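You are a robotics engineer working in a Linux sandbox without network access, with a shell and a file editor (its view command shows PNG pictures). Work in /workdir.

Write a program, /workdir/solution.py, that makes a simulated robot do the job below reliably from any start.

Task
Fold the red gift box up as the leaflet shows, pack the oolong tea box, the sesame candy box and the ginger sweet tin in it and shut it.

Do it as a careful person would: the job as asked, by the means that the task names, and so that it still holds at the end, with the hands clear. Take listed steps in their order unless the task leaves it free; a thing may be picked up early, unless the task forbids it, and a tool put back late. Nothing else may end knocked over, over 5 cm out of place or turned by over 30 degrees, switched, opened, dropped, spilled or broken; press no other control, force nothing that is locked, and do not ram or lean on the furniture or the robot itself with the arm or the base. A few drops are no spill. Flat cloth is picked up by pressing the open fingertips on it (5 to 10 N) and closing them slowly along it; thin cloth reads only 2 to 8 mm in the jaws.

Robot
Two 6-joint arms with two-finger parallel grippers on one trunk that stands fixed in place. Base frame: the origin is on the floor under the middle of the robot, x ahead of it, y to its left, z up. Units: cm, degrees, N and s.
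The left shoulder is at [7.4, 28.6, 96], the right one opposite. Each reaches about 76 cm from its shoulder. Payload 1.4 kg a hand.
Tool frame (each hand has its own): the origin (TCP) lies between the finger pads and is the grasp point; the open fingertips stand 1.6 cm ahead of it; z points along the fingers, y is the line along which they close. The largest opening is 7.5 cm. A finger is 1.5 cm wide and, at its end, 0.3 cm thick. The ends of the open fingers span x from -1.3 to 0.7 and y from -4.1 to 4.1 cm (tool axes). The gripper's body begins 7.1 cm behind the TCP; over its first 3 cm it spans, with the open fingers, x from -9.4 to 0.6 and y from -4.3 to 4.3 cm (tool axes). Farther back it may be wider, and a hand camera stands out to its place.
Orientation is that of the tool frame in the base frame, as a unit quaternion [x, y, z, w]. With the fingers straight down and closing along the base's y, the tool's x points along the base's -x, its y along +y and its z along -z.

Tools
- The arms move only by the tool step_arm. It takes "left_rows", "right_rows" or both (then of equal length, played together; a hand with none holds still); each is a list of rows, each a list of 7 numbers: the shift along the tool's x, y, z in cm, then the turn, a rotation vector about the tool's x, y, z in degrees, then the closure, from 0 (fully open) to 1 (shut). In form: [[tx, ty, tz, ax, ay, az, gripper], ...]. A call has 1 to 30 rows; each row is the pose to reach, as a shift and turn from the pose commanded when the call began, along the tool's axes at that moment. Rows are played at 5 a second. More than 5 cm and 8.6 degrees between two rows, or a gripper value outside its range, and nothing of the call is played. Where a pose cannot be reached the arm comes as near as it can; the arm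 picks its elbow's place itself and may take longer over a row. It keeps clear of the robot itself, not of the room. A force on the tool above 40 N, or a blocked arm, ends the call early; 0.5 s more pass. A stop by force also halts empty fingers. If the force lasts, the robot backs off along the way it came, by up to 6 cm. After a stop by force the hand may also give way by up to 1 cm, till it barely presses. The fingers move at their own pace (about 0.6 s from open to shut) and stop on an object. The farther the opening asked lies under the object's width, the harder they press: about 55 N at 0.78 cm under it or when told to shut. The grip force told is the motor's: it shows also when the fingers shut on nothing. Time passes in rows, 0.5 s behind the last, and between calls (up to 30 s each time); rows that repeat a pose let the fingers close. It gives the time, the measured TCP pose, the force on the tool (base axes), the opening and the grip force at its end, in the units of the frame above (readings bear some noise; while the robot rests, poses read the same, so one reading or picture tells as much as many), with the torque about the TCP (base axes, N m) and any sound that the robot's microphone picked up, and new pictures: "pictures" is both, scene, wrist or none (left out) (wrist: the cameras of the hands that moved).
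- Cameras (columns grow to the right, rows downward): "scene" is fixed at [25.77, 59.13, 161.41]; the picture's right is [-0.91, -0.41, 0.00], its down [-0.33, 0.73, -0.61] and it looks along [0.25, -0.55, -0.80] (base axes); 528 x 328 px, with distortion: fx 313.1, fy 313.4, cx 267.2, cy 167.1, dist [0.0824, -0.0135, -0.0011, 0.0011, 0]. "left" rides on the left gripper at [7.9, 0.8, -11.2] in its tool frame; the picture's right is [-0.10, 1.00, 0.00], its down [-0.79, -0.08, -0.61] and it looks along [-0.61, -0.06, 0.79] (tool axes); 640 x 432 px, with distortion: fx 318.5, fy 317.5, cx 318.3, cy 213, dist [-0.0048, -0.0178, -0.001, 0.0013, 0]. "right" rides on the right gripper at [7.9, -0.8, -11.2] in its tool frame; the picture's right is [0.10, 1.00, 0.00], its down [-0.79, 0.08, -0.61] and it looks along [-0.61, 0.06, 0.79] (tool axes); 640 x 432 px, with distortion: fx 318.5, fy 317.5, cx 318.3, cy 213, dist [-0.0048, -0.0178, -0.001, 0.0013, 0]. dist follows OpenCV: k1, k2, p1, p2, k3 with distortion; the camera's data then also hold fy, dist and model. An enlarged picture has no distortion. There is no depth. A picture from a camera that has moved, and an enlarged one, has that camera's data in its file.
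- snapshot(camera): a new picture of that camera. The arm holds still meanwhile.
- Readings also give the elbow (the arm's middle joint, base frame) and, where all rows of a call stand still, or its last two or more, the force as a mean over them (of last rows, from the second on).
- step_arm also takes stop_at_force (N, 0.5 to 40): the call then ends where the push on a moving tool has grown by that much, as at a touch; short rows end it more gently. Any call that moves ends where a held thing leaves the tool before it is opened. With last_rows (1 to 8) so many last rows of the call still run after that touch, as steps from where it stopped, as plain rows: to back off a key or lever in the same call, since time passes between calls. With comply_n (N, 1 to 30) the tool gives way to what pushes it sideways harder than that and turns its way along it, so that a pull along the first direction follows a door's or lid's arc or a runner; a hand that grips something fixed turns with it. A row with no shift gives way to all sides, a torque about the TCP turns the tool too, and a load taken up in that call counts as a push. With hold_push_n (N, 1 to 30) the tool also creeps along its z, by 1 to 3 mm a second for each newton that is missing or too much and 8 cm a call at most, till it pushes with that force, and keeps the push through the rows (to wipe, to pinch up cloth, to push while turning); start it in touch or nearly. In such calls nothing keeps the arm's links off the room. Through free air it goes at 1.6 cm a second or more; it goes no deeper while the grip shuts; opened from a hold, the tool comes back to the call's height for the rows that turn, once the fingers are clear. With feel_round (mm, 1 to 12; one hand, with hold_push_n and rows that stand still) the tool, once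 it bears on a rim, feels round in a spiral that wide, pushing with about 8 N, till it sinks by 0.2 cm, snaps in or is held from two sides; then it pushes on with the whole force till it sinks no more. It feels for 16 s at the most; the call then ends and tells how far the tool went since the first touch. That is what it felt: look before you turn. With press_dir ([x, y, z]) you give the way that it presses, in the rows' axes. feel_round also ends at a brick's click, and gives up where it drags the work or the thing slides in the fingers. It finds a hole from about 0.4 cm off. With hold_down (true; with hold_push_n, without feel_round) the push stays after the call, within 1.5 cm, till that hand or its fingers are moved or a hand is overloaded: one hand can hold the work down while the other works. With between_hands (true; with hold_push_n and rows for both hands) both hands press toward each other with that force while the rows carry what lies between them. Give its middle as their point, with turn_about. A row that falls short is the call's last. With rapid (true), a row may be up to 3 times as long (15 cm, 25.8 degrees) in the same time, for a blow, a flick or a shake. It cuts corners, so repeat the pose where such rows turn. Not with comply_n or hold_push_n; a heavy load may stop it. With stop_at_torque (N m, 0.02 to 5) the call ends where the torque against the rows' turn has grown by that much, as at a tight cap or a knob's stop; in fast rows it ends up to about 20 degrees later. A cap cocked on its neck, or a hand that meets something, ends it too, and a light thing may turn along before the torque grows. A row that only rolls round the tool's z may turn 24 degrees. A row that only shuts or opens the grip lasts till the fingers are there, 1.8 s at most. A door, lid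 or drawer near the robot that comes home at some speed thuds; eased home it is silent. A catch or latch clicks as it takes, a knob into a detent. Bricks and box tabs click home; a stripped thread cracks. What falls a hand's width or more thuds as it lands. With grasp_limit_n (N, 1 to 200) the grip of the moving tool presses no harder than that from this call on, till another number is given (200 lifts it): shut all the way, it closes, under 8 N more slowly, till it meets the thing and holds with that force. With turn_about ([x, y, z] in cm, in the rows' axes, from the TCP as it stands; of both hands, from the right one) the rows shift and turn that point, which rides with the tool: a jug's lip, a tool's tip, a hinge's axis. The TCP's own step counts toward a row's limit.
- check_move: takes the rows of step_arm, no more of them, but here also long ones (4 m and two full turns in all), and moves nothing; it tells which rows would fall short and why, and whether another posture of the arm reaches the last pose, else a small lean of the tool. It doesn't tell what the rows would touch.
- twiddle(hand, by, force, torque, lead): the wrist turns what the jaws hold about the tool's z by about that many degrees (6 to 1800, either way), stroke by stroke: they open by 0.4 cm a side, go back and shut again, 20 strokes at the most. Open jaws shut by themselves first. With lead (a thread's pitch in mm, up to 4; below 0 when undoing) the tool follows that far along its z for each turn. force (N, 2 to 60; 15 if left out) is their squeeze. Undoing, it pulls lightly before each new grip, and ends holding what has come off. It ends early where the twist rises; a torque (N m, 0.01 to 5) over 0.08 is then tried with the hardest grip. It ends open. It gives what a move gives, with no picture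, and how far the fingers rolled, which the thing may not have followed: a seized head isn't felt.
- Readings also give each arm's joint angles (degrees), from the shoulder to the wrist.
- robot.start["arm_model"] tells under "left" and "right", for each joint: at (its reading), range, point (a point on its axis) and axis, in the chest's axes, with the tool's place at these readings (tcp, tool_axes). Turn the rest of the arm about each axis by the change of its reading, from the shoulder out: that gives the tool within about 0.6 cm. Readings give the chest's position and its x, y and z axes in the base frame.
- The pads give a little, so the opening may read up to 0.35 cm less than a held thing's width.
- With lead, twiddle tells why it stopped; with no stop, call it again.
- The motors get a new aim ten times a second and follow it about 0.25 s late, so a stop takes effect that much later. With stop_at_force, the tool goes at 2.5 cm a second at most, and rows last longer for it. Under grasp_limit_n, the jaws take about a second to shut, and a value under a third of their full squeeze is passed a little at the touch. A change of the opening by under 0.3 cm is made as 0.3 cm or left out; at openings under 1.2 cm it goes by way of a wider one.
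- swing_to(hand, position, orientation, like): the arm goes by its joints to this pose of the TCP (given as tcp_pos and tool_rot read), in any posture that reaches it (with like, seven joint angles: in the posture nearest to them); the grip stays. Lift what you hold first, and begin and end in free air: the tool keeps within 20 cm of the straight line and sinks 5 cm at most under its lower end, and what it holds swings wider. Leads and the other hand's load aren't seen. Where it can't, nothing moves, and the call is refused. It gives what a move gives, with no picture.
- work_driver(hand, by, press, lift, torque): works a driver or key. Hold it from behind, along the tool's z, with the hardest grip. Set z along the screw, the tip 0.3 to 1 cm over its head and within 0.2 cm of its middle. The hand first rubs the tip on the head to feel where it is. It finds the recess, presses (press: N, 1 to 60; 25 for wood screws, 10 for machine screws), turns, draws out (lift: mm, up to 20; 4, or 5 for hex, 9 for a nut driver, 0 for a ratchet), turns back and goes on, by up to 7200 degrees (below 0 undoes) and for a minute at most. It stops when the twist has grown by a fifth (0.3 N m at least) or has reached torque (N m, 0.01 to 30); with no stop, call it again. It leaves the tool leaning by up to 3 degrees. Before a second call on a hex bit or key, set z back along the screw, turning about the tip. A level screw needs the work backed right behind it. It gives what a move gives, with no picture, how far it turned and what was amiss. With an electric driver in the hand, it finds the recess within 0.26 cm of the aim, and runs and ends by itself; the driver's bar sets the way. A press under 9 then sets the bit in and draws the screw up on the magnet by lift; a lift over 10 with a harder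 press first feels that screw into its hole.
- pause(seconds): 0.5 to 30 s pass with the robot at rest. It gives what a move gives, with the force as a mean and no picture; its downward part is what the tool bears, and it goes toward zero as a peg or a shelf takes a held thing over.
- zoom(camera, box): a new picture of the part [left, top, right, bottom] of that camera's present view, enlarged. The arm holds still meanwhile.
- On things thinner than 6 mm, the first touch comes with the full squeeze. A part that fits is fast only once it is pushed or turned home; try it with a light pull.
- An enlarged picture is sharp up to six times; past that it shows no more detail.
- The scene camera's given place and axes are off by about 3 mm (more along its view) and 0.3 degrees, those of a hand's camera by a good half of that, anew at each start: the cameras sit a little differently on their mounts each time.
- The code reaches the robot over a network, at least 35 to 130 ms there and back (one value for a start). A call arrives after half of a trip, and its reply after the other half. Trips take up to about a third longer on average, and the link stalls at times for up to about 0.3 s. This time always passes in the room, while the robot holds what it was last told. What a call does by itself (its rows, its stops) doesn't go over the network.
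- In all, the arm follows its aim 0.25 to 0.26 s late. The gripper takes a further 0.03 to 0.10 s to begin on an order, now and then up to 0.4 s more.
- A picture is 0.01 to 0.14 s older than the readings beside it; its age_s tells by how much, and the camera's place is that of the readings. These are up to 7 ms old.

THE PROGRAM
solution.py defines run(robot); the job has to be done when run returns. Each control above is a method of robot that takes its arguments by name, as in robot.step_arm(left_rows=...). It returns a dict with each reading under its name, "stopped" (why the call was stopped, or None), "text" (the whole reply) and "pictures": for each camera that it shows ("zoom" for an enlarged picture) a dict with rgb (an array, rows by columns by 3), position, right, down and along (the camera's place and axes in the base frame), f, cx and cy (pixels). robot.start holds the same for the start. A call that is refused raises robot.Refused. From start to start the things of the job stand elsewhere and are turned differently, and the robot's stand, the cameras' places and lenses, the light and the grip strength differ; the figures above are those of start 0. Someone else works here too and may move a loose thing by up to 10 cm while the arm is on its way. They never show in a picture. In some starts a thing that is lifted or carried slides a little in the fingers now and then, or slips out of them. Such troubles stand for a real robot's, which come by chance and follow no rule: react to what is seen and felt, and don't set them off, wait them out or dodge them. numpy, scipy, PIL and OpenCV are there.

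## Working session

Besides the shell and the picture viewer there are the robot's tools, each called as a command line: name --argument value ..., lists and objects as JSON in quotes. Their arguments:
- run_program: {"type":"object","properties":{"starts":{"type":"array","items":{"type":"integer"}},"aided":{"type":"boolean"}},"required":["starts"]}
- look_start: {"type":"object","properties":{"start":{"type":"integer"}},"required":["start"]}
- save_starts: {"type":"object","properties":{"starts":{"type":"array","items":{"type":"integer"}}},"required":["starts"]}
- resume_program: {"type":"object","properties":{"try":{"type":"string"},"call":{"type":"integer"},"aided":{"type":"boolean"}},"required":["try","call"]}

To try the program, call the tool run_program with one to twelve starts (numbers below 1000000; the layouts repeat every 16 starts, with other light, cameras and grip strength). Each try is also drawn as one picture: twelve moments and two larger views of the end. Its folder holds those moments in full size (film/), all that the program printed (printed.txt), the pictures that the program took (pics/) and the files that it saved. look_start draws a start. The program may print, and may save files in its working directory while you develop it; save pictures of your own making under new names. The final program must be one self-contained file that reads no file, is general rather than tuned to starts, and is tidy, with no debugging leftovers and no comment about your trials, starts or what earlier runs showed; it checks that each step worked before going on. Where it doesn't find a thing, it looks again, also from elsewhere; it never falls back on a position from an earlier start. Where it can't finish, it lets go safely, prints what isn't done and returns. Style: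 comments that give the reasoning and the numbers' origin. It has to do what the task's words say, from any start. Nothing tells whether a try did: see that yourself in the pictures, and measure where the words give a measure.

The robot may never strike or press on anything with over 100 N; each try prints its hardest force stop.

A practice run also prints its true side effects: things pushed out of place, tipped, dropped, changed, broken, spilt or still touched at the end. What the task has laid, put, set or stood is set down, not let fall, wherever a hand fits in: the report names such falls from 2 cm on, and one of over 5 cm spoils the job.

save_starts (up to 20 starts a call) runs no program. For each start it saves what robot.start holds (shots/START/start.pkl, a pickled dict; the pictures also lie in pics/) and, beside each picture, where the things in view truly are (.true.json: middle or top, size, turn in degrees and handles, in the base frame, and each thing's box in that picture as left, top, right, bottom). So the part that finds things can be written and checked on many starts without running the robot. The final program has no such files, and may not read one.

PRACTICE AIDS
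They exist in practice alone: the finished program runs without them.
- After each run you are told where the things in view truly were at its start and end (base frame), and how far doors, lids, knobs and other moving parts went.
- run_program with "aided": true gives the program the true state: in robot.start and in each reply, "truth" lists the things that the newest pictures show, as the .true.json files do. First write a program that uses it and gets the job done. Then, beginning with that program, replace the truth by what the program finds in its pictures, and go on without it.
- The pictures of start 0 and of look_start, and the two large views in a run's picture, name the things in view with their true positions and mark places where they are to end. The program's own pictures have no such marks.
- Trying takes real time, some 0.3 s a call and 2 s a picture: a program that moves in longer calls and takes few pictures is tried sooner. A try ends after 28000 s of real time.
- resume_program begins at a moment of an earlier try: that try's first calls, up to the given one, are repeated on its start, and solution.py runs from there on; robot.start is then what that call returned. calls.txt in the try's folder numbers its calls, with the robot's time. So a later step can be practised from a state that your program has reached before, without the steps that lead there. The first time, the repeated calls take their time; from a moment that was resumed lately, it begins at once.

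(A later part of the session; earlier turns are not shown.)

```bash
cd /workdir; ls; wc -l s?_*.py; cat mk.sh; cat s1_geo.py
```

```text
__pycache__
all_scene.png
arm0.py
body.pkl
c1.py
c2.py
c3.py
core.py
dev.py
dry.py
dry.txt
dump.py
f1.py
f2.py
f3.py
f4.py
f5.py
fake.py
last.sh
leaf_all.png
lg.sh
lib.py
mk.sh
mos.py
old
p15.py
p16.py
pic.py
pics
pl.py
probe1.pkl
probe2.pkl
rect.png
runs
s1_geo.py
s2_box.py
s3_see.py
s4_bot.py
s5_fold.py
s6_pack.py
s7_run.py
shots
solution.py
start0
t5.py
top.py
top2.py
v.png
vis.py
  240 s1_geo.py
  119 s2_box.py
  234 s3_see.py
  329 s4_bot.py
  864 s5_fold.py
  211 s6_pack.py
   54 s7_run.py
 2051 total
#!/bin/bash
# ./mk.sh [dev-settings]   final form, or with the practice appendix
cd /workdir
cat s1_geo.py s2_box.py s3_see.py s4_bot.py s5_fold.py s6_pack.py s7_run.py > lib.py
if [ $# -gt 0 ]; then (cat lib.py; echo; echo "$*"; cat dev.py) > solution.py; else cp lib.py solution.py; fi
python3 -m py_compile solution.py
"""Fold a flat roll-end gift box, pack three things in it and shut it.

Box frame: the origin is the middle of the box's floor on the table, X runs along the box's length
(to the right, seen from the front wall), Y toward the lid and Z up. A hinge reads 0 when flat and
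90 when folded as in the finished box. Lengths are in cm, angles in degrees and forces in N.

Creased card springs back: a crease held at an angle a for half a minute keeps about two thirds of
(a - 15), so every panel that has to stand by itself is folded to about 150.
"""
import re

import cv2
import numpy as np
from scipy.optimize import least_squares
from scipy.spatial.transform import Rotation

TABLE = 74.0                            # height of the table top
END = {'left': -1, 'right': 1}          # sign of X at the end of the box that a hand works on
OTHER = {'left': 'right', 'right': 'left'}
BASE = {'left': np.array([6., 30]), 'right': np.array([6., -30])}   # each arm's first axis
TIP = np.array([0, 0, 1.6])             # end of the fingers in the tool frame
DOWN = np.diag([-1., 1, -1])            # fingers straight down, closing along y
JAWS = 7.5                              # largest opening
STIFFNESS = np.array([80, 80, 80, 10, 10, 10.])   # N m/rad: three large and three small motors


class Stuck(Exception):
    """A step that could not be brought off."""


class Bumped(Exception):
    """A move that was ended by force."""


class Dropped(Exception):
    """A carried thing has left the fingers."""


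# ------------------------------------------------------------------------------------- geometry

def vec(*numbers):
    return np.array(numbers, float)


def sin(a):
    return np.sin(np.radians(a))


def cos(a):
    return np.cos(np.radians(a))


def ramp(x, *points):
    """Piecewise linear function through the points (x, y), level beyond the ends."""
    return np.interp(x, *zip(*points))


def wrap(a, period=360):
    return (a + period / 2) % period - period / 2


def rot(axis, angle):
    x, y, z = np.asarray(axis, float) / np.linalg.norm(axis)
    K = np.array([[0, -z, y], [z, 0, -x], [-y, x, 0]])
    return np.eye(3) + sin(angle) * K + (1 - cos(angle)) * K @ K


def rot_x(a):
    return rot((1, 0, 0), a)


def rot_y(a):
    return rot((0, 1, 0), a)


def rot_z(a):
    return rot((0, 0, 1), a)


def to_vector(R):
    return np.degrees(Rotation.from_matrix(R).as_rotvec())


def from_vector(v):
    return rot(v, np.linalg.norm(v)) if np.any(v) else np.eye(3)


def aimed(heading, tilt, camera):
    """Fingers tilted from straight down toward `heading`, the hand's camera toward `camera`."""
    return rot((sin(heading), -cos(heading), 0), tilt) @ rot_z(camera - 180) @ DOWN


def finger(R, toward, closure=0):
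    """Tool-frame tip of the finger whose pad faces the direction `toward`."""
    return vec(0, -np.sign(R[:, 1] @ toward) * (JAWS / 2 * (1 - closure) + .05), TIP[2])


def closure_for(width):
    return float(np.clip(1 - width / JAWS, 0, 1))


def descend(cost, start, axes, sizes):
    """Pattern search: step along the axes while that lowers the cost, in ever smaller steps."""
    best = np.array(start, float)
    least = cost(best)
    for size in sizes:
        while True:
            trials = [best + k * size * np.array(axis) for axis in axes for k in (1, -1)]
            costs = [cost(trial) for trial in trials]
            if min(costs) >= least:
                break
            least, best = min(costs), trials[np.argmin(costs)]
    return best


def rectangle(length, width):
    return np.array([(-1, -1), (1, -1), (1, 1), (-1, 1)]) * (length / 2, width / 2)


class Goal:
    """Where the TCP truly is to be, the closure, and the force to be applied at tool point `on`.

    A raw goal is sent as it is, without any correction for the arm's errors.
    """

    def __init__(self, p, R, closure=None, force=None, on=TIP, raw=False):
        self.p, self.R, self.closure = np.array(p, float), R, closure
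        self.force, self.on, self.raw = force, on, raw

    def shifted(self, by):
        return Goal(self.p + by, self.R, self.closure, self.force, self.on)


# ------------------------------------------------------------------------------------- the arms

class Arm:
    """Kinematics from robot.start['arm_model'], and the arm's shape as a set of spheres."""
    JOINTS = [0, 1, 3, 4, 5, 6]         # the third reading belongs to no joint
    WRIST = vec(-4.4, 0, -16.6)         # where the last two axes cross, in the tool frame

    def __init__(self, model, chest, hand):
        self.hand = hand
        self.zero = np.array(model['at'])[self.JOINTS]
        self.low, self.high = np.array(model['range'])[self.JOINTS].T
        self.points = np.array(model['point'])[self.JOINTS] + chest
        self.axes = np.array(model['axis'])[self.JOINTS]
        self.tcp = np.array(model['tcp']) + chest
        self.tool = Rotation.from_matrix(np.array(model['tool_axes']).T).as_matrix()

    def chain(self, q):
        """TCP position and orientation, and a point and the direction of each joint's axis."""
        R, t, points, axes = np.eye(3), np.zeros(3), [], []
        for point, axis, angle in zip(self.points, self.axes, q - self.zero):
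            points.append(R @ point + t)
            axes.append(R @ axis)
            turn = rot(axis, angle)
            R, t = R @ turn, t + R @ (point - turn @ point)
        return R @ self.tcp + t, R @ self.tool, np.array(points), np.array(axes)

    def pose(self, q):
        return self.chain(q)[:2]

    def jacobian(self, q):
        """Shift (cm) and turn (degrees) of the tool for one degree of each joint."""
        p, _, points, axes = self.chain(q)
        return np.r_[np.radians(np.cross(axes, p - points).T), axes.T]

    def inverse(self, p, R, q, rounds=40):
        """Joint angles near q for a pose, and the error left (a radian counts as 20 cm)."""
        for _ in range(rounds):
            p1, R1, points, axes = self.chain(q)
            error = np.r_[p - p1, 20 * Rotation.from_matrix(R @ R1.T).as_rotvec()]
            if np.abs(error).max() < .01:
                break
            J = np.r_[np.cross(axes, p1 - points).T, 20 * axes.T]
            step = np.degrees(J.T @ np.linalg.solve(J @ J.T + np.eye(6), error))
            q = np.clip(q + step * min(1, 25 / np.abs(step).max()), self.low, self.high)
        return q, np.linalg.norm(error)

    def solve(self, p, R):
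        """As inverse, in the elbow-up posture that faces the wrist."""
        x, y, _ = p + R @ self.WRIST - self.points[0]
        heading = np.degrees(np.arctan2(y, x)) * self.axes[0][2]
        tried = []
        for roll in (0, 80, -80):
            tried.append(self.inverse(p, R, vec(heading, 30, 80, 50, 90, roll), 25))
            if tried[-1][1] < .03:
                break
        return min(tried, key=lambda t: t[1])

    def slack(self, q):
        """Degrees left to the nearest joint limit; an elbow under 14 is too straight to push."""
        return min(np.minimum(q - self.low, self.high - q).min(), q[2] - 14)

    def spheres(self, q, closure, load=()):
        """Rows of x, y, z, radius, ending with the upper arm's six. Sizes are from the pictures."""
        p, R, points, axes = self.chain(q)
        half = JAWS / 2 * (1 - closure)
        a_finger = [(.1, .2, 1.2, .45), (-.2, .4, 0, .8), (0, .7, -1.8, 1), (-2, .5, -1.8, 1),
                    (0, 1.1, -4, 1.2), (-2.5, 1, -4, 1.2), (-5.3, 1, -4.2, 1.2),
                    (-8.2, 1, -4.9, 1.1), (-8.2, 1, -7, 1.1), (0, 1, -6, 1.1)]
        hand = [(x, k * (half + y), z, r) for k in (1, -1) for x, y, z, r in a_finger]
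        hand += [(x, y, -6.8, 1.5) for x in (-8, -4.2, -.3) for y in (-2.8, 0, 2.8)]    # palm
        hand += [(-4.4, 0, z, 3) for z in (-10, -13, -16, -18.5)]                       # motors
        hand += [(x, -END[self.hand] * x / 10, -12.4, r)                                # camera
                 for x, r in ((8, 1.8), (5, .7), (3, .7), (1, .7))]
        hand = np.array(hand + list(load))
        wrist = p + R @ self.WRIST
        out = axes[4] * np.sign((points[4] - wrist) @ axes[4])
        up = np.cross(axes[3], points[3] - points[2])
        up *= np.sign(up[2]) / np.linalg.norm(up)
        links = [[*wrist + out * k, 3.1] for k in (5.5, 7.8)]
        links += [[*points[3] + axes[3] * k, 3.2] for k in (-1.5, 1.5)]
        links += [[*points[2] + (points[3] - points[2]) * t + 4 * (1 - t) * up, 3.3]
                  for t in np.linspace(0, .85, 7)]
        links += [[*points[1] + (points[2] - points[1]) * t, 3.5] for t in np.linspace(.3, 1, 6)]
        return np.r_[np.c_[hand[:, :3] @ R.T + p, hand[:, 3]], links]


def sphere_gap(S, T):
    apart = np.linalg.norm(S[:, None, :3] - T[None, :, :3], axis=2)
    return (apart - S[:, None, 3] - T[None, :, 3]).min()


def trunk_gap(S):
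    """Room to the two shelves of the trunk that the arms refuse to come near."""
    x, y, z, r = S[:-6].T
    gaps = []
    for front, bottom, top, half in ((20.1, 86.8, 88.7, 45.5), (24.6, 82.8, 85.3, 48.4)):
        apart = [np.maximum(x - front, 0), np.maximum(top - z, z - bottom), np.maximum(abs(y) - half, 0)]
        gaps.append((np.linalg.norm(apart, axis=0) - r).min())
    return min(gaps)


def tray_gap(tray, S):
    """Room to the tray (16 x 24 cm) with the things on it, which reach 2.6 cm above the table."""
    beside = np.maximum(np.abs((S[:, :2] - tray[:2]) @ rot_z(tray[2])[:2, :2]) - (8, 12), 0)
    above = np.maximum(S[:, 2] - TABLE - 2.8, 0)
    return (np.hypot(np.linalg.norm(beside, axis=1), above) - S[:, 3]).min()
```

```bash
cd /workdir; cat s2_box.py; cat s3_see.py
```

```text
# -------------------------------------------------------------------------------------- the box

HALF_CARD = .15         # the card is 3 mm thick
DEPTH = 6.4             # from the floor's middle to the front and back creases
TUCK_CREASE = 25.72     # Y of the tuck flap's crease in the flat blank


def make_panels():
    """name: (parent, point on the hinge, hinge axis, outline, cut edges or None for all but the
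    hinge), in the flat blank, as measured in the pictures."""
    def mirrored(half):
        return half + [(-x, y) for x, y in half[::-1]]

    notch = [(-1, -13.2), (-.85, -12.65), (-.5, -12.3), (0, -12.17), (.5, -12.3), (.85, -12.65), (1, -13.2)]
    tuck = [(8.85, TUCK_CREASE), (8.85, 29.6), (8.67, 30.52), (8.15, 31.3), (7.37, 31.82), (6.45, 32.)]
    ear = [(10, 6.75), (15.7, 6.75), (16.05, 7.1), (16.05, 11.42), (13.6, 12.78), (10, 13.03)]
    wing = [(9.18, 13.4), (10.7, 13.8), (12.2, 14.8), (13.8, 16.7), (15.15, 18.8), (15.15, 23), (9.18, 25.15)]
    panels = {
        'floor': (None, None, None, mirrored([(10.33, -DEPTH), (10.33, DEPTH)]), []),
        'front wall': ('floor', (0, -DEPTH), (-1, 0, 0), mirrored([(10.1, -13.2), (10.1, -DEPTH)]),
                       [[(-10.1, -13.2), *notch, (10.1, -13.2)]]),
        'back wall': ('floor', (0, DEPTH), (1, 0, 0), mirrored([(10.1, DEPTH), (10.1, 13.25)]), []),
        'lid': ('back wall', (0, 13.25), (1, 0, 0), mirrored([(9.3, 13.25), (9.3, TUCK_CREASE)]), []),
        'tuck flap': ('lid', (0, TUCK_CREASE), (1, 0, 0), mirrored(tuck), None)}
    for hand, s in END.items():
        def placed(points):
            return [(s * x, y) for x, y in points][::s]

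        outer = [(10.33, -6.55), (17.13, -6.55), (17.13, 6.55), (10.33, 6.55)]
        top = [(17.13, -6.15), (17.8, -6.15), (17.8, 6.15), (17.13, 6.15)]
        inner = [(17.8, -6.15), (24.55, -5.85), (24.55, 5.85), (17.8, 6.15)]
        between_tabs = [inner[:2] + [(24.55, -4.7)], [(24.55, -2), (24.55, 2)], [(24.55, 4.7)] + inner[2:]]
        for name, parent, outline, cuts in (
                ('back ear', 'back wall', ear, None),
                ('front ear', 'front wall', [(x, -y) for x, y in ear[::-1]], None),
                ('outer wall', 'floor', outer, [outer[:2], outer[2:]]),
                ('wall top', hand + ' outer wall', top, []),
                ('inner wall', hand + ' wall top', inner, between_tabs),
                ('lid wing', 'lid', wing, None)):
            panels[f'{hand} {name}'] = (parent, (s * outline[0][0], 0), (0, -s, 0), placed(outline),
                                        cuts and [placed(cut) for cut in cuts])
    return panels


PANELS = make_panels()
NAMES = list(PANELS)
HINGES = NAMES[1:]
OUTLINE = {name: np.array(panel[3]) for name, panel in PANELS.items()}
SLOTS = [[(x - .25, y - 1.32), (x - .25, y + 1.32), (x + .25, y + 1.32), (x + .25, y - 1.32)]
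         for x in (-9.67, 9.67) for y in (-3.33, 3.33)]


def side_hinges(hand):
    return [hand + name for name in (' outer wall', ' wall top', ' inner wall')]


def fold(angles):
    """For each panel the turn and shift that take it from the flat blank to its folded place."""
    frames = {'floor': (np.eye(3), vec(0, 0, HALF_CARD))}
    for name in HINGES:
        parent, point, axis = PANELS[name][:3]
        (R, t), turn, p = frames[parent], rot(axis, angles.get(name, 0)), vec(*point, 0)
        frames[name] = R @ turn, t + R @ (p - turn @ p)
    return frames


class Box:
    """The box's place (x, y, heading) on the table and its hinge angles."""

    def __init__(self, place, angles=()):
        self.place = np.array(place, float)
        self.angles = {**dict.fromkeys(HINGES, 0.), **dict(angles)}

    def copy(self):
        return Box(self.place, self.angles)

    @property
    def R(self):
        return rot_z(self.place[2])

    @property
    def origin(self):
        return vec(*self.place[:2], TABLE)

    def frames(self):
        """As fold, into the base frame."""
        R, origin = self.R, self.origin
        return {name: (R @ A, origin + R @ t) for name, (A, t) in fold(self.angles).items()}

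    def corners(self):
        return np.vstack([OUTLINE[name] @ R[:, :2].T + t for name, (R, t) in self.frames().items()])

    def point(self, panel, flat, angles=()):
        """Box-frame place of a point of the flat blank, with some hinges set otherwise."""
        R, t = fold({**self.angles, **dict(angles)})[panel]
        return R @ np.array(flat, float) + t

    def normal(self, panel, angles=()):
        """Box-frame direction in which a panel moves as it is folded further."""
        return fold({**self.angles, **dict(angles)})[panel][0][:, 2]


def panel_gap(frames, S):
    """Room between spheres and the panels that stand off the table."""
    least = 9.
    for name, (R, t) in frames.items():
        if abs(R[2, 2]) > .995 and t[2] < TABLE + .5:
            continue
        corners = OUTLINE[name]
        local = (S[:, :3] - t) @ R
        edges = np.roll(corners, -1, 0) - corners
        D = local[:, None, :2] - corners
        along = np.clip((D * edges).sum(2) / (edges * edges).sum(1), 0, 1)
        beside = np.linalg.norm(D - along[..., None] * edges, axis=2).min(1)
        beside[(edges[:, 0] * D[..., 1] >= edges[:, 1] * D[..., 0]).all(1)] = 0
        least = min(least, (np.hypot(beside, local[:, 2]) - HALF_CARD - S[:, 3]).min())
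    return least


# -------------------------------------------------------------------------------------- seeing

def border_samples(step=.45):
    """Points along the panels' borders: panel, x, y and outward normal in the flat blank, and
    kind (0 crease, 1 cut edge, 2 edge of a slot)."""
    samples = []
    for i, (name, (_, point, axis, outline, cuts)) in enumerate(PANELS.items()):
        sides = list(zip(outline, outline[1:] + outline[:1]))
        if cuts is None:
            k = 1 if axis[0] else 0
            cut = [(a, b) for a, b in sides if not a[k] == b[k] == point[k]]
        else:
            cut = [side for line in cuts for side in zip(line, line[1:])]
        creases = [(a, b) for a, b in sides if (a, b) not in cut and np.hypot(*np.subtract(a, b)) > 3
                   and not (a[1] == b[1] < -13 or abs(a[0] + b[0]) > 49)]
        slots = [side for s in SLOTS for side in zip(s, s[1:] + s[:1])] if name == 'floor' else []
        for kind, lines in enumerate((creases, cut, slots)):
            for a, b in lines:
                d = np.subtract(b, a)
                length = np.hypot(*d)
                count = max(1, int(length / step / (1 if kind else 2)))
                samples += [(i, *(a + d * (t + .5) / count), d[1] / length, -d[0] / length, kind) for t in range(count)]
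    return np.array(samples)


def hung_on(name):
    return [name] + [x for child in HINGES if PANELS[child][0] == name for x in hung_on(child)]


SAMPLES = border_samples()
SAMPLE_PANEL, SAMPLE_KIND = SAMPLES[:, 0].astype(int), SAMPLES[:, 5]
TURNS_WITH = {name: np.isin(SAMPLE_PANEL, [NAMES.index(x) for x in hung_on(name)]) for name in HINGES}


def border_points(frames):
    """The samples' places in the card's middle, their outward normals and their panels' normals."""
    R = np.array([frames[name][0] for name in NAMES])[SAMPLE_PANEL]
    t = np.array([frames[name][1] for name in NAMES])[SAMPLE_PANEL]
    return (t + np.einsum('nij,nj->ni', R[:, :, :2], SAMPLES[:, 1:3]),
            np.einsum('nij,nj->ni', R[:, :, :2], SAMPLES[:, 3:5]), R[:, :, 2])


def ray_hits(frames, eye, points):
    """For rays from the eye through the points (at 1): where each panel is met, else inf."""
    hits = np.full((len(NAMES), len(points)), np.inf)
    for i, name in enumerate(NAMES):
        R, t = frames[name]
        start, way = (eye - t) @ R, (points - eye) @ R
        s = -start[2] / np.where(np.abs(way[:, 2]) < 1e-9, 1e-9, way[:, 2])
        edges = np.roll(OUTLINE[name], -1, 0) - OUTLINE[name]
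        inward = np.c_[-edges[:, 1], edges[:, 0]]
        inside = ((start[:2] + s[:, None] * way[:, :2]) @ inward.T >= (OUTLINE[name] * inward).sum(1)).all(1)
        hits[i] = np.where(inside & (s > 0), s, np.inf)
    return hits


def project(camera, points):
    d = points - camera['position']
    z = np.maximum(d @ camera['along'], .5)
    x, y = d @ camera['right'] / z, d @ camera['down'] / z
    if camera.get('dist') is not None:
        k1, k2, p1, p2, k3 = camera['dist']
        r2 = np.minimum(x * x + y * y, 2.5)
        k = 1 + r2 * (k1 + r2 * (k2 + r2 * k3))
        x, y = x * k + 2 * p1 * x * y + p2 * (r2 + 2 * x * x), y * k + p1 * (r2 + 2 * y * y) + 2 * p2 * x * y
    return np.stack([camera['f'] * x + camera['cx'], (camera.get('fy') or camera['f']) * y + camera['cy']], -1)


def sample(image, u):
    return cv2.remap(image, np.float32(u[..., 0]), np.float32(u[..., 1]), cv2.INTER_LINEAR, borderValue=0)


MAP = np.dstack(np.meshgrid(np.arange(0., 91), np.arange(-60., 81), indexing='ij'))    # 1 cm cells


def map_pixels(camera, height=0):
    return project(camera, np.dstack([MAP, np.full(MAP.shape[:2], TABLE + height)]))


def white_balance(picture):
    """The gains that give the table's wood the colour it has in neutral light."""
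    colours = sample(picture['rgb'], map_pixels(picture)[35:68, 15:110]).reshape(-1, 3) + 4.
    r, g, b = colours.T
    wood = colours[(r < 1.7 * g) & (g > 1.2 * b) & (g > 50)]
    return np.float32((159, 135, 100) / np.median(wood, 0)) if len(wood) > 50 else np.ones(3, np.float32)


class View:
    """A picture, its colour classes and the error of its camera's place (shift, turn about pivot).

    Classes go by the logarithms of red/green and green/blue, which shade leaves unchanged:
    wood reads (0.17, 0.3), the red card (0.9, 0.1) and the arms (0, 0).
    """

    def __init__(self, picture, gains, pivot=None, error=(0,) * 6, doubt=(1e-3, 1e-3)):
        self.picture, self.hits = picture, 0
        self.pivot = np.array(picture['position'] if pivot is None else pivot, float)
        self.error, self.prior, self.doubt = np.array(error, float), np.array(error, float), np.repeat(doubt, 3)
        r, g, b = cv2.split((cv2.GaussianBlur(picture['rgb'].astype(np.float32), (0, 0), .6) + 4) * gains)
        self.rg, self.gb = np.log(r / g), np.log(g / b)
        self.red = np.float32((self.rg > .62) & (self.gb < .35 + .3 * (self.rg - .62)))
        self.pale = np.float32((self.rg < .5) & (self.gb > .16) & (g > 38))     # wood, or cut card
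        self.wood = np.float32((np.abs(self.rg - .2) < .11) & (np.abs(self.gb - .36) < .13) & (g > 50))
        self.level = g - .42 * r        # about 0 on red card, however it is lit

    def colour(self, name):
        rg, gb = self.rg, self.gb
        return np.float32({'green': (rg < -.25) & (gb > .2), 'yellow': (gb > .8) & (rg > 0) & (rg < .48),
                           'orange': (gb > .7) & (rg > .52) & (rg < .95)}[name])

    def from_above(self, image, height=0):
        return sample(image, map_pixels(self.camera(), height))

    def camera(self):
        R = from_vector(self.error[3:])
        axes = {k: R @ np.array(self.picture[k]) for k in ('right', 'down', 'along')}
        position = self.pivot + self.error[:3] + R @ (np.array(self.picture['position']) - self.pivot)
        return {**self.picture, **axes, 'position': position}


def best_match(inside, around, polygons, turns):
    """The place (x, y, heading) on the map at which the polygons cover most of `inside` and a
    2 cm rim round them most of `around`, and that sum for each square cm of the polygons."""
    best = (None, -np.inf)
    for turn in turns:
        shape = np.zeros((320, 320), np.uint8)      # drawn four times finer than the map
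        for polygon in polygons:
            cv2.fillConvexPoly(shape, np.int32(4 * (polygon @ rot_z(turn)[1::-1, :2].T) + 162), 1)
        shape, wider = (cv2.resize(np.float32(image), (80, 80), interpolation=cv2.INTER_AREA)
                        for image in (shape, cv2.dilate(shape, np.ones((17, 17), np.uint8))))
        score = sum(cv2.filter2D(np.float32(image), -1, kernel, borderType=cv2.BORDER_CONSTANT)
                    for image, kernel in ((inside, shape), (around, wider - shape)))
        score = score[15:70] / shape.sum()          # beyond x = 70 stands the leaflet
        i, j = np.unravel_index(score.argmax(), score.shape)
        if score[i, j] > best[1]:
            best = vec(*MAP[15 + i, j], turn), score[i, j]
    return best


def visible(frames, camera, shape):
    """The samples that should show as an edge of red: their numbers, places, pixels and normals."""
    middle, out, up = border_points(frames)
    eye = camera['position']
    up = up * np.sign(((eye - middle) * up).sum(1))[:, None]
    P = middle + HALF_CARD * up
    distance = np.linalg.norm(eye - P, axis=1)
    ray = (eye - P) / distance[:, None]
    u = project(camera, P)
    along = project(camera, P + .05 * np.cross(up, out)) - u
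    n = np.c_[along[:, 1], -along[:, 0]] / (np.linalg.norm(along, axis=1)[:, None] + 1e-9)
    n *= np.sign(((project(camera, P + .05 * out) - u) * n).sum(1))[:, None]
    i = np.flatnonzero(((P - eye) @ camera['along'] > 4) & (u > 4).all(1) & (u < np.array(shape[1::-1]) - 5).all(1)
                       & ((ray * up).sum(1) > .13))
    pixel, across = distance[i] / camera['f'], n[i, :1] * camera['right'] + n[i, 1:] * camera['down']
    inside = ray_hits(frames, eye, P[i] - 2.5 * pixel[:, None] * across)
    inside[SAMPLE_PANEL[i], np.arange(len(i))] = np.inf
    cut_face = 2 * HALF_CARD * np.abs((up[i] * across).sum(1)) * ((ray[i] * out[i]).sum(1) > 0)
    outside = ray_hits(frames, eye, P[i] + (cut_face + .1 + 2 * pixel)[:, None] * across).min(0)
    shows_cut = (SAMPLE_KIND[i] == 2) | (SAMPLE_KIND[i] == 1) & (cut_face > 1.5 * pixel)
    i = i[(inside.min(0) > 1) & (np.isinf(outside) | shows_cut & (outside > 1))]
    return i, P[i], u[i], n[i]


def find_edges(view, u, n, reach):
    """Along each normal, how many pixels away red card gives way to wood or to a pale cut edge."""
    s = np.arange(-reach - 3, reach + 3.01, .5)
    line = u[:, None] + n[:, None] * s[None, :, None]
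    level, red, pale = (sample(image, line) for image in (view.level, view.red, view.pale))
    pale_beyond = np.maximum(np.maximum(pale[:, 12:], pale[:, 10:-2]), pale[:, 8:-4])
    rise = (level[:, 7:-5] - level[:, 5:-7]) * ((red[:, :-12] > .5) & (pale_beyond > .5))
    s = s[6:-6]
    best = ((.9 * np.minimum(rise, 25) + .1 * rise) * (1 - .5 * np.abs(s) / reach)).argmax(1)
    weight = np.maximum(rise, 0) ** 2 * (np.abs(s - s[best, None]) <= 1.01)
    return (weight * s).sum(1) / (weight.sum(1) + 1e-9), rise[np.arange(len(u)), best] > 5


def refine(box, views, hinges, moved, reaches, prior=None):
    """Fit the cameras' errors, the box's place and the hinges (name: doubt) to the edges found."""
    def state(b):
        return np.r_[b.place, [b.angles[name] for name in hinges]]

    prior, count = state(prior or box), 3 + len(hinges)
    doubt = np.r_[moved, moved, 3 * moved, list(hinges.values()), np.concatenate([v.doubt for v in views])]
    for reach in reaches:
        frames, rows, offsets = box.frames(), [], []
        for m, view in enumerate(views):
            camera = view.camera()
            i, P, u, n = visible(frames, camera, view.red.shape)
            view.hits = 0
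            if not len(i):
                continue
            off, found = find_edges(view, u, n, reach)
            i, P, n, off = i[found], P[found], n[found], off[found]
            view.hits = int((np.abs(off) < 1.5).sum())
            d = P - camera['position']
            z = d @ camera['along']
            across = n[:, :1] * camera['right'] + n[:, 1:] * camera['down']
            slope = camera['f'] / z[:, None] * (across - ((across * d).sum(1) / z)[:, None] * camera['along'])
            J = np.zeros((len(i), len(doubt)))
            J[:, :2], J[:, 2] = slope[:, :2], np.radians(np.cross(P - box.origin, slope)[:, 2])
            for j, name in enumerate(hinges):
                parent, point, axis = PANELS[name][:3]
                R, t = frames[parent]
                J[:, 3 + j] = np.radians(np.cross(P - t - R @ vec(*point, 0), slope) @ (R @ axis)) * TURNS_WITH[name][i]
            turning = np.radians(np.cross(P - view.pivot - view.error[:3], slope))
            J[:, count + 6 * m:count + 6 * m + 6] = -np.c_[slope, turning]
            # An edge is good to 1.5 pixels and the model to 1.5 mm; creases are less sharp.
            weight = np.where(SAMPLE_KIND[i] > 0, 1, .5) / np.hypot(1.5, .15 * camera['f'] / z)
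            rows.append(J * weight[:, None])
            offsets.append(off * weight)
        if not rows:
            return
        J, off = np.vstack(rows), np.concatenate(offsets)
        strayed = np.r_[state(box) - prior, np.concatenate([v.error - v.prior for v in views])]
        step = np.zeros(len(doubt))
        for scale in (reach / 4, reach / 7, reach / 10):
            trust = 1 / (1 + ((off - J @ step) / max(scale, .4)) ** 2)
            step = np.linalg.solve(J.T @ (J * trust[:, None]) + np.diag(doubt ** -2.),
                                   J.T @ (trust * off) - strayed / doubt ** 2)
        box.place += step[:3]
        for name, change in zip(hinges, step[3:]):
            box.angles[name] += change
        for view, change in zip(views, step[count:].reshape(-1, 6)):
            view.error += change


def register(box, view):
    refine(box.copy(), [view], {}, 1e-3, (36, 24, 16, 10, 6, 4, 3, 3))


def follow(box, views, hinges, moved):
    refine(box, views, hinges, moved, (24, 16, 10, 6, 4, 3, 3))
```

```bash
cd /workdir; cat s4_bot.py
```

```text
# ------------------------------------------------------------------------------------ the robot

class Bot:
    """The robot, and what is known about the things in front of it."""

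    def __init__(self, robot):
        self.robot, self.now = robot, robot.start
        chest = np.array(self.now['chest position'])
        self.arm = {h: Arm(self.now['arm_model'][h], chest, h) for h in END}
        self.command = {h: self.reading(h) for h in END}
        self.closure = {h: closure_for(self.width(h)) for h in END}
        self.offset = {h: np.zeros(6) for h in END}     # true less read joint angles, from pictures
        self.trim = {h: np.zeros(6) for h in END}       # added to the command to cancel a lag
        self.goal = {}                                  # each hand's latest goal
        self.load = {h: [] for h in END}                # tool-frame spheres of what a hand carries
        self.scene = self.now['pictures']['scene']
        self.gains = {}                                 # each camera's white balance
        self.box = self.tray = self.edge = self.grip = None

    # ---- readings

    def joints(self, hand):
        return np.array(self.now[hand + '_joint angles'])[Arm.JOINTS]

    def width(self, hand):
        return self.now[hand + '_width']

    def reading(self, hand):
        return np.array(self.now[hand + '_tcp_pos']), Rotation.from_quat(self.now[hand + '_tool_rot']).as_matrix()

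    def error(self, hand):
        """Shift and turn that take the tool from where it is read to where it is."""
        return self.arm[hand].jacobian(self.joints(hand)) @ self.offset[hand]

    def pose(self, hand):
        (p, R), error = self.reading(hand), self.error(hand)
        return p + error[:3], from_vector(error[3:]) @ R

    def tip(self, hand, point=TIP):
        """Where a point of the tool is in the box frame."""
        p, R = self.pose(hand)
        return self.box.R.T @ (p + R @ point - self.box.origin)

    def angle(self, *hinges):
        return sum(self.box.angles[name] for name in hinges)

    # ---- moves

    def at(self, place, R, closure=None, point=TIP, force=None):
        """The goal that puts a point of the tool at `place`; all is given in the box frame."""
        B = self.box.R
        return Goal(self.box.origin + B @ (np.array(place, float) - R @ point), B @ R, closure,
                    None if force is None else B @ np.array(force, float))

    def aim(self, hand, goal):
        """The pose to command. The joints are springs, so a force is a matter of aiming beyond."""
        if goal.raw:
            return goal.p, goal.R
        arm = self.arm[hand]
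        q, miss = arm.inverse(goal.p, goal.R, self.joints(hand), 12)
        if miss > .1:
            q = arm.solve(goal.p, goal.R)[0]
        p1, R1, points, axes = arm.chain(q)
        q = q - self.offset[hand] + self.trim[hand]
        if goal.force is not None:
            q = q + np.degrees(np.cross(axes, p1 + R1 @ goal.on - points) @ goal.force / 100 / STIFFNESS)
        p2, R2 = arm.pose(q)
        return goal.p + p2 - p1, R2 @ R1.T @ goal.R

    def rows(self, hand, goals, speed, turn):
        """Poses through the goals, at most `speed` cm and `turn` degrees apart, all within reach."""
        arm, q, closure = self.arm[hand], self.joints(hand), self.closure[hand]
        rows, last = [], self.command[hand]
        for goal in goals:
            self.goal[hand] = goal
            closure = closure if goal.closure is None else goal.closure
            target = self.aim(hand, goal)
            for p, R in between(last, target, steps(last, target, speed, turn)):
                q, miss = arm.inverse(p, R, q)
                if miss > .1:
                    p, R = arm.pose(np.clip(q, arm.low + 1, arm.high - 1))
                rows.append((p, R, closure))
            last = target
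        return rows

    def play(self, rows, **options):
        """Send up to 30 of the rows; gives how many of them were played."""
        call, source, last = {h: [] for h in rows}, [], dict(self.command)
        for i, row in enumerate(zip(*rows.values())):
            count = max(steps(last[h], r, 4.9, 8.5) for h, r in zip(rows, row))
            if i and len(source) + count > 30:
                break
            source += [i] * count
            for h, (p, R, closure) in zip(rows, row):
                p0, R0 = self.command[h]
                call[h] += [[*map(float, R0.T @ (p1 - p0)), *map(float, to_vector(R0.T @ R1)), float(closure)]
                            for p1, R1 in between(last[h], (p, R), count)]
                last[h] = p, R
        self.now = self.robot.step_arm(**{h + '_rows': call[h] for h in rows}, **options)
        done = source[-1] + 1
        if self.now['stopped']:
            # Any stop makes the measured poses the commanded ones, for both hands.
            row = re.search(r'row (\d+)', self.now['stopped'])
            done = source[min(int(row.group(1)), len(source)) - 1] + 1 if row else done
            last = {h: self.reading(h) for h in END}
        elif 'out of reach' in self.now['text']:
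            last.update({h: self.reading(h) for h in rows})
        self.command = last
        self.closure.update({h: rows[h][done - 1][2] for h in rows})
        return done

    def go(self, goals, speed=3., turn=8., **options):
        """Move one or both hands through their lists of goals; gives the replies' text."""
        rows = {h: self.rows(h, goals[h], speed, turn) for h in goals}
        count = max(map(len, rows.values()))
        rows = {h: r + r[-1:] * (count - len(r)) for h, r in rows.items()}
        text = ''
        while count:
            done = self.play(rows, **options)
            rows, count = {h: r[done:] for h, r in rows.items()}, count - done
            text, stop = text + self.now['text'], self.now['stopped']
            if not stop:
                continue
            for h in END.keys() - rows.keys():      # the stop has ended the other hand's push
                if h in self.goal and self.goal[h].force is not None:
                    self.play({h: self.rows(h, [self.goal[h]], 1.5, 8)})
            if 'left the tool' not in stop:
                raise Bumped(text)
            if any(self.load[h] for h in rows):
                raise Dropped(text)
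        return text

    def move(self, hand, *goals, **options):
        return self.go({hand: goals}, **options)

    def track(self, hand, *goals, free=None, **options):
        """Go from goal to goal and trim away what lag is left, but for that along `free`.

        The wrist gives up to 0.65 cm for each newton, so a pushing tip would leave its path.
        """
        weight, limit = vec(1, 1, 1, .35, .35, .35), vec(2.5, 2.5, 2.5, 9, 9, 5)
        for goal in goals:
            self.move(hand, goal, **options)
            p, R = self.pose(hand)
            lag = np.r_[goal.p - p, to_vector(goal.R @ R.T)]
            if free is not None:
                n = goal.force / np.linalg.norm(goal.force) if free is True else self.box.R @ free
                lag[:3] -= n * (n @ (goal.p + goal.R @ TIP - p - R @ TIP))
            J = weight[:, None] * self.arm[hand].jacobian(self.joints(hand))
            step = J.T @ np.linalg.solve(J @ J.T + .002 * np.eye(6), weight * lag)
            self.trim[hand] = np.clip(self.trim[hand] + .7 * step, -limit, limit)

    def relax(self, hand):
        self.trim[hand] = np.zeros(6)

    def wait(self, seconds):
        self.now = self.robot.pause(seconds=seconds)

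    def room(self, hand, q, closure, frames, other):
        """The least gap between an arm at joint angles q and everything else."""
        S = self.arm[hand].spheres(q, closure, self.load[hand])
        gaps = [panel_gap(frames, S), sphere_gap(S, other) - .5, trunk_gap(S) + 1.5,
                (S[:, 2] - S[:, 3]).min() - TABLE - .3, q[2] / 6 - 1.5]
        return min(gaps if self.tray is None else gaps + [tray_gap(self.tray, S)])

    def ends(self, hand, goal):
        """Joint angles of the present command and of the command for the goal."""
        self.relax(hand)
        arm = self.arm[hand]
        start = arm.inverse(*self.command[hand], self.joints(hand))[0]
        return start, np.clip(arm.solve(*self.aim(hand, goal))[0], arm.low + 1, arm.high - 1)

    def route(self, hand, postures, closure):
        """Raw goals along straight lines in joint space."""
        return [Goal(*self.arm[hand].pose(q), closure, raw=True) for q in sweep(postures)]

    def travel(self, hand, goal, wanted=2.5):
        """Go to a goal through free air, on a way that keeps `wanted` cm off everything known."""
        arm, mate = self.arm[hand], OTHER[hand]
        closure = self.closure[hand] if goal.closure is None else goal.closure
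        frames = self.box.frames() if self.box else {}
        commanded = self.arm[mate].inverse(*self.command[mate], self.joints(mate))[0]
        other = np.vstack([self.arm[mate].spheres(q, self.closure[mate]) for q in (self.joints(mate), commanded)])
        start, end = self.ends(hand, goal)

        def room(q):
            return self.room(hand, q + self.offset[hand], closure, frames, other)

        def shortfall(vias, give_up):
            # Close to a tight start or end no more room can be asked than there is.
            postures, worst = sweep([start, *vias, end]), 0
            for q in postures[::5] + postures:
                need = min([wanted] + [gap - .3 + .2 * np.linalg.norm(arm.pose(q)[0] - p) for p, gap in tight])
                worst = max(worst, need - room(q))
                if worst > give_up:
                    break
            return worst

        def raised(q, up, back):
            p, R = arm.pose(q)
            return np.clip(arm.inverse(p + (0, 0, up) - back * R[:, 2], R, q, 8)[0], arm.low + 5, arm.high - 5)

        tight = [(arm.pose(q)[0], room(q)) for q in (start, end)]
        plain = [[]] + [[raised(q, up, back) for q in (start, end)]
                        for up, back in ((5, 0), (0, 5), (12, 0), (8, 6), (22, 0), (32, 0))]
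        dice, least, best = np.random.default_rng(0), 99, []
        for i in range(250):
            if i < len(plain):
                vias = plain[i]
            else:
                vias = [np.clip(q + dice.normal(size=6) * dice.choice([4, 10, 20]), arm.low + 5, arm.high - 5)
                        for q in (best if i % 2 and best else plain[1 + i // 2 % 6])]
            lack = shortfall(vias, least)
            if lack < least:
                least, best = lack, vias
            if least <= 0:
                break
        self.move(hand, *self.route(hand, [start, *best, end], goal.closure))
        self.goal[hand] = goal

    def park(self, *hands):
        """Wait above the table's near corners, the camera looking down at the work."""
        for hand in hands:
            self.travel(hand, Goal((32, 38 if hand == 'left' else -30, 96), DOWN))

    def back_off(self, hand, by=7):
        """Take the push off and draw the hand back along its fingers."""
        self.relax(hand)
        p, R = self.pose(hand)
        self.move(hand, Goal(p - .5 * R[:, 2], R), Goal(p - by * R[:, 2] + (0, 0, 2), R), speed=1.5)

    # ---- pictures

    def view(self, camera):
        picture = self.robot.snapshot(camera=camera)['pictures'][camera]
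        if camera not in self.gains:
            self.gains[camera] = white_balance(picture)
        if camera == 'scene':
            return View(picture, self.gains[camera])
        return View(picture, self.gains[camera], self.reading(camera)[0], self.error(camera), (.5, 1.5))

    def zoom(self, points, margin=4):
        """An enlarged picture from the scene camera that holds the points."""
        height, width = self.scene['rgb'].shape[:2]
        u = project(self.scene, points)
        pad = margin * self.scene['f'] / np.linalg.norm(points.mean(0) - self.scene['position'])
        low, high = np.clip([u.min(0) - pad, u.max(0) + pad], 0, (width, height))
        low = np.minimum(low, (width - 40, height - 25))
        window = [int(x) for x in (*low, *np.maximum(high, low + (40, 25)))]
        return View(self.robot.zoom(camera='scene', box=window)['pictures']['zoom'], self.gains['scene'])

    def learn(self, hand, view):
        """Put a hand camera's fitted error down to offsets of the arm's joints."""
        if view.hits > 30:
            J = self.arm[hand].jacobian(self.joints(hand))
            damping = np.diag([.003] * 3 + [.03] * 3)
            self.offset[hand] += J.T @ np.linalg.solve(J @ J.T + damping, view.error - view.prior)

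    def look(self, hand):
        """Find where the hand is from its picture of the box, which is taken to be as last seen."""
        view = self.view(hand)
        register(self.box, view)
        self.learn(hand, view)

    def see(self, *hands, guess=(), moved=1.):
        """Find the box anew with the scene camera and these hands' cameras.

        `guess` gives, for each hinge that has been turned, about what it should read and by how
        much that may be off; `moved` tells by how many cm the box may have slid.
        """
        guess = dict(guess)
        self.box.angles.update({name: angle for name, (angle, _) in guess.items()})
        views = [self.zoom(self.box.corners())] + [self.view(h) for h in hands]
        follow(self.box, views, {name: doubt for name, (_, doubt) in guess.items()}, moved)
        for hand, view in zip(hands, views[1:]):
            self.learn(hand, view)

    def approach(self, hand, goal):
        """Travel to goal(), a place just off the box, and look; follow if the box has been moved."""
        for _ in range(3):
            before = self.box.place.copy()
            self.travel(hand, goal())
            self.see(hand)
            if np.abs((self.box.place - before) / (1.5, 1.5, 6)).max() < 1:
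                break

    # ---- where to work

    def best_place(self, usual, keys):
        """A place for the box near the usual one, on the table and clear of the tray, at which
        the key poses (hand, goal at the box's present place) are well within reach."""
        B, origin = self.box.R, self.box.origin
        keys = [(self.arm[h], B.T @ (p - origin), B.T @ R, g.closure or 0) for h, g in keys for p, R in [self.aim(h, g)]]

        def cost(place):
            box = Box(place, self.box.angles)
            corners = box.corners()
            gaps = [self.clearance(box), corners[:4, 0].min() - self.edge + 1]
            for arm, p, R, closure in keys:
                q, miss = arm.solve(box.origin + box.R @ p, box.R @ R)
                S = arm.spheres(q, closure)
                gaps += [arm.slack(q) / 5 - 2 * miss, trunk_gap(S) + .5, tray_gap(self.tray, S) + .5]
            return (np.maximum(2 - np.array(gaps), 0) ** 2).sum() + .01 * (((place - usual) / (1, 1, 2)) ** 2).sum()

        return descend(cost, usual, np.diag([1, 1, 3]), (4, 2, 1))

    def clearance(self, box):
        """Room between the card and the tray, or the leaflet's stand at the table's far side."""
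        points = border_points(box.frames())[0][::4]
        return min(tray_gap(self.tray, np.c_[points, np.zeros(len(points))]), self.edge + 55 - points[:, 0].max())


def steps(a, b, speed, turn):
    """Into how many rows the way from pose a to pose b has to be cut."""
    ratio = max(np.linalg.norm(b[0] - a[0]) / speed, np.linalg.norm(to_vector(a[1].T @ b[1])) / turn)
    return max(1, int(np.ceil(ratio)))


def between(a, b, count):
    turn = to_vector(a[1].T @ b[1])
    return [(a[0] + (b[0] - a[0]) * t, a[1] @ from_vector(turn * t)) for t in np.arange(1, count + 1) / count]


def sweep(postures):
    """Joint angles at most 4 degrees apart along the lines from each posture to the next."""
    return [q for a, b in zip(postures, postures[1:])
            for q in np.linspace(a, b, int(np.abs(b - a).max() / 4) + 2)[1:]]
```

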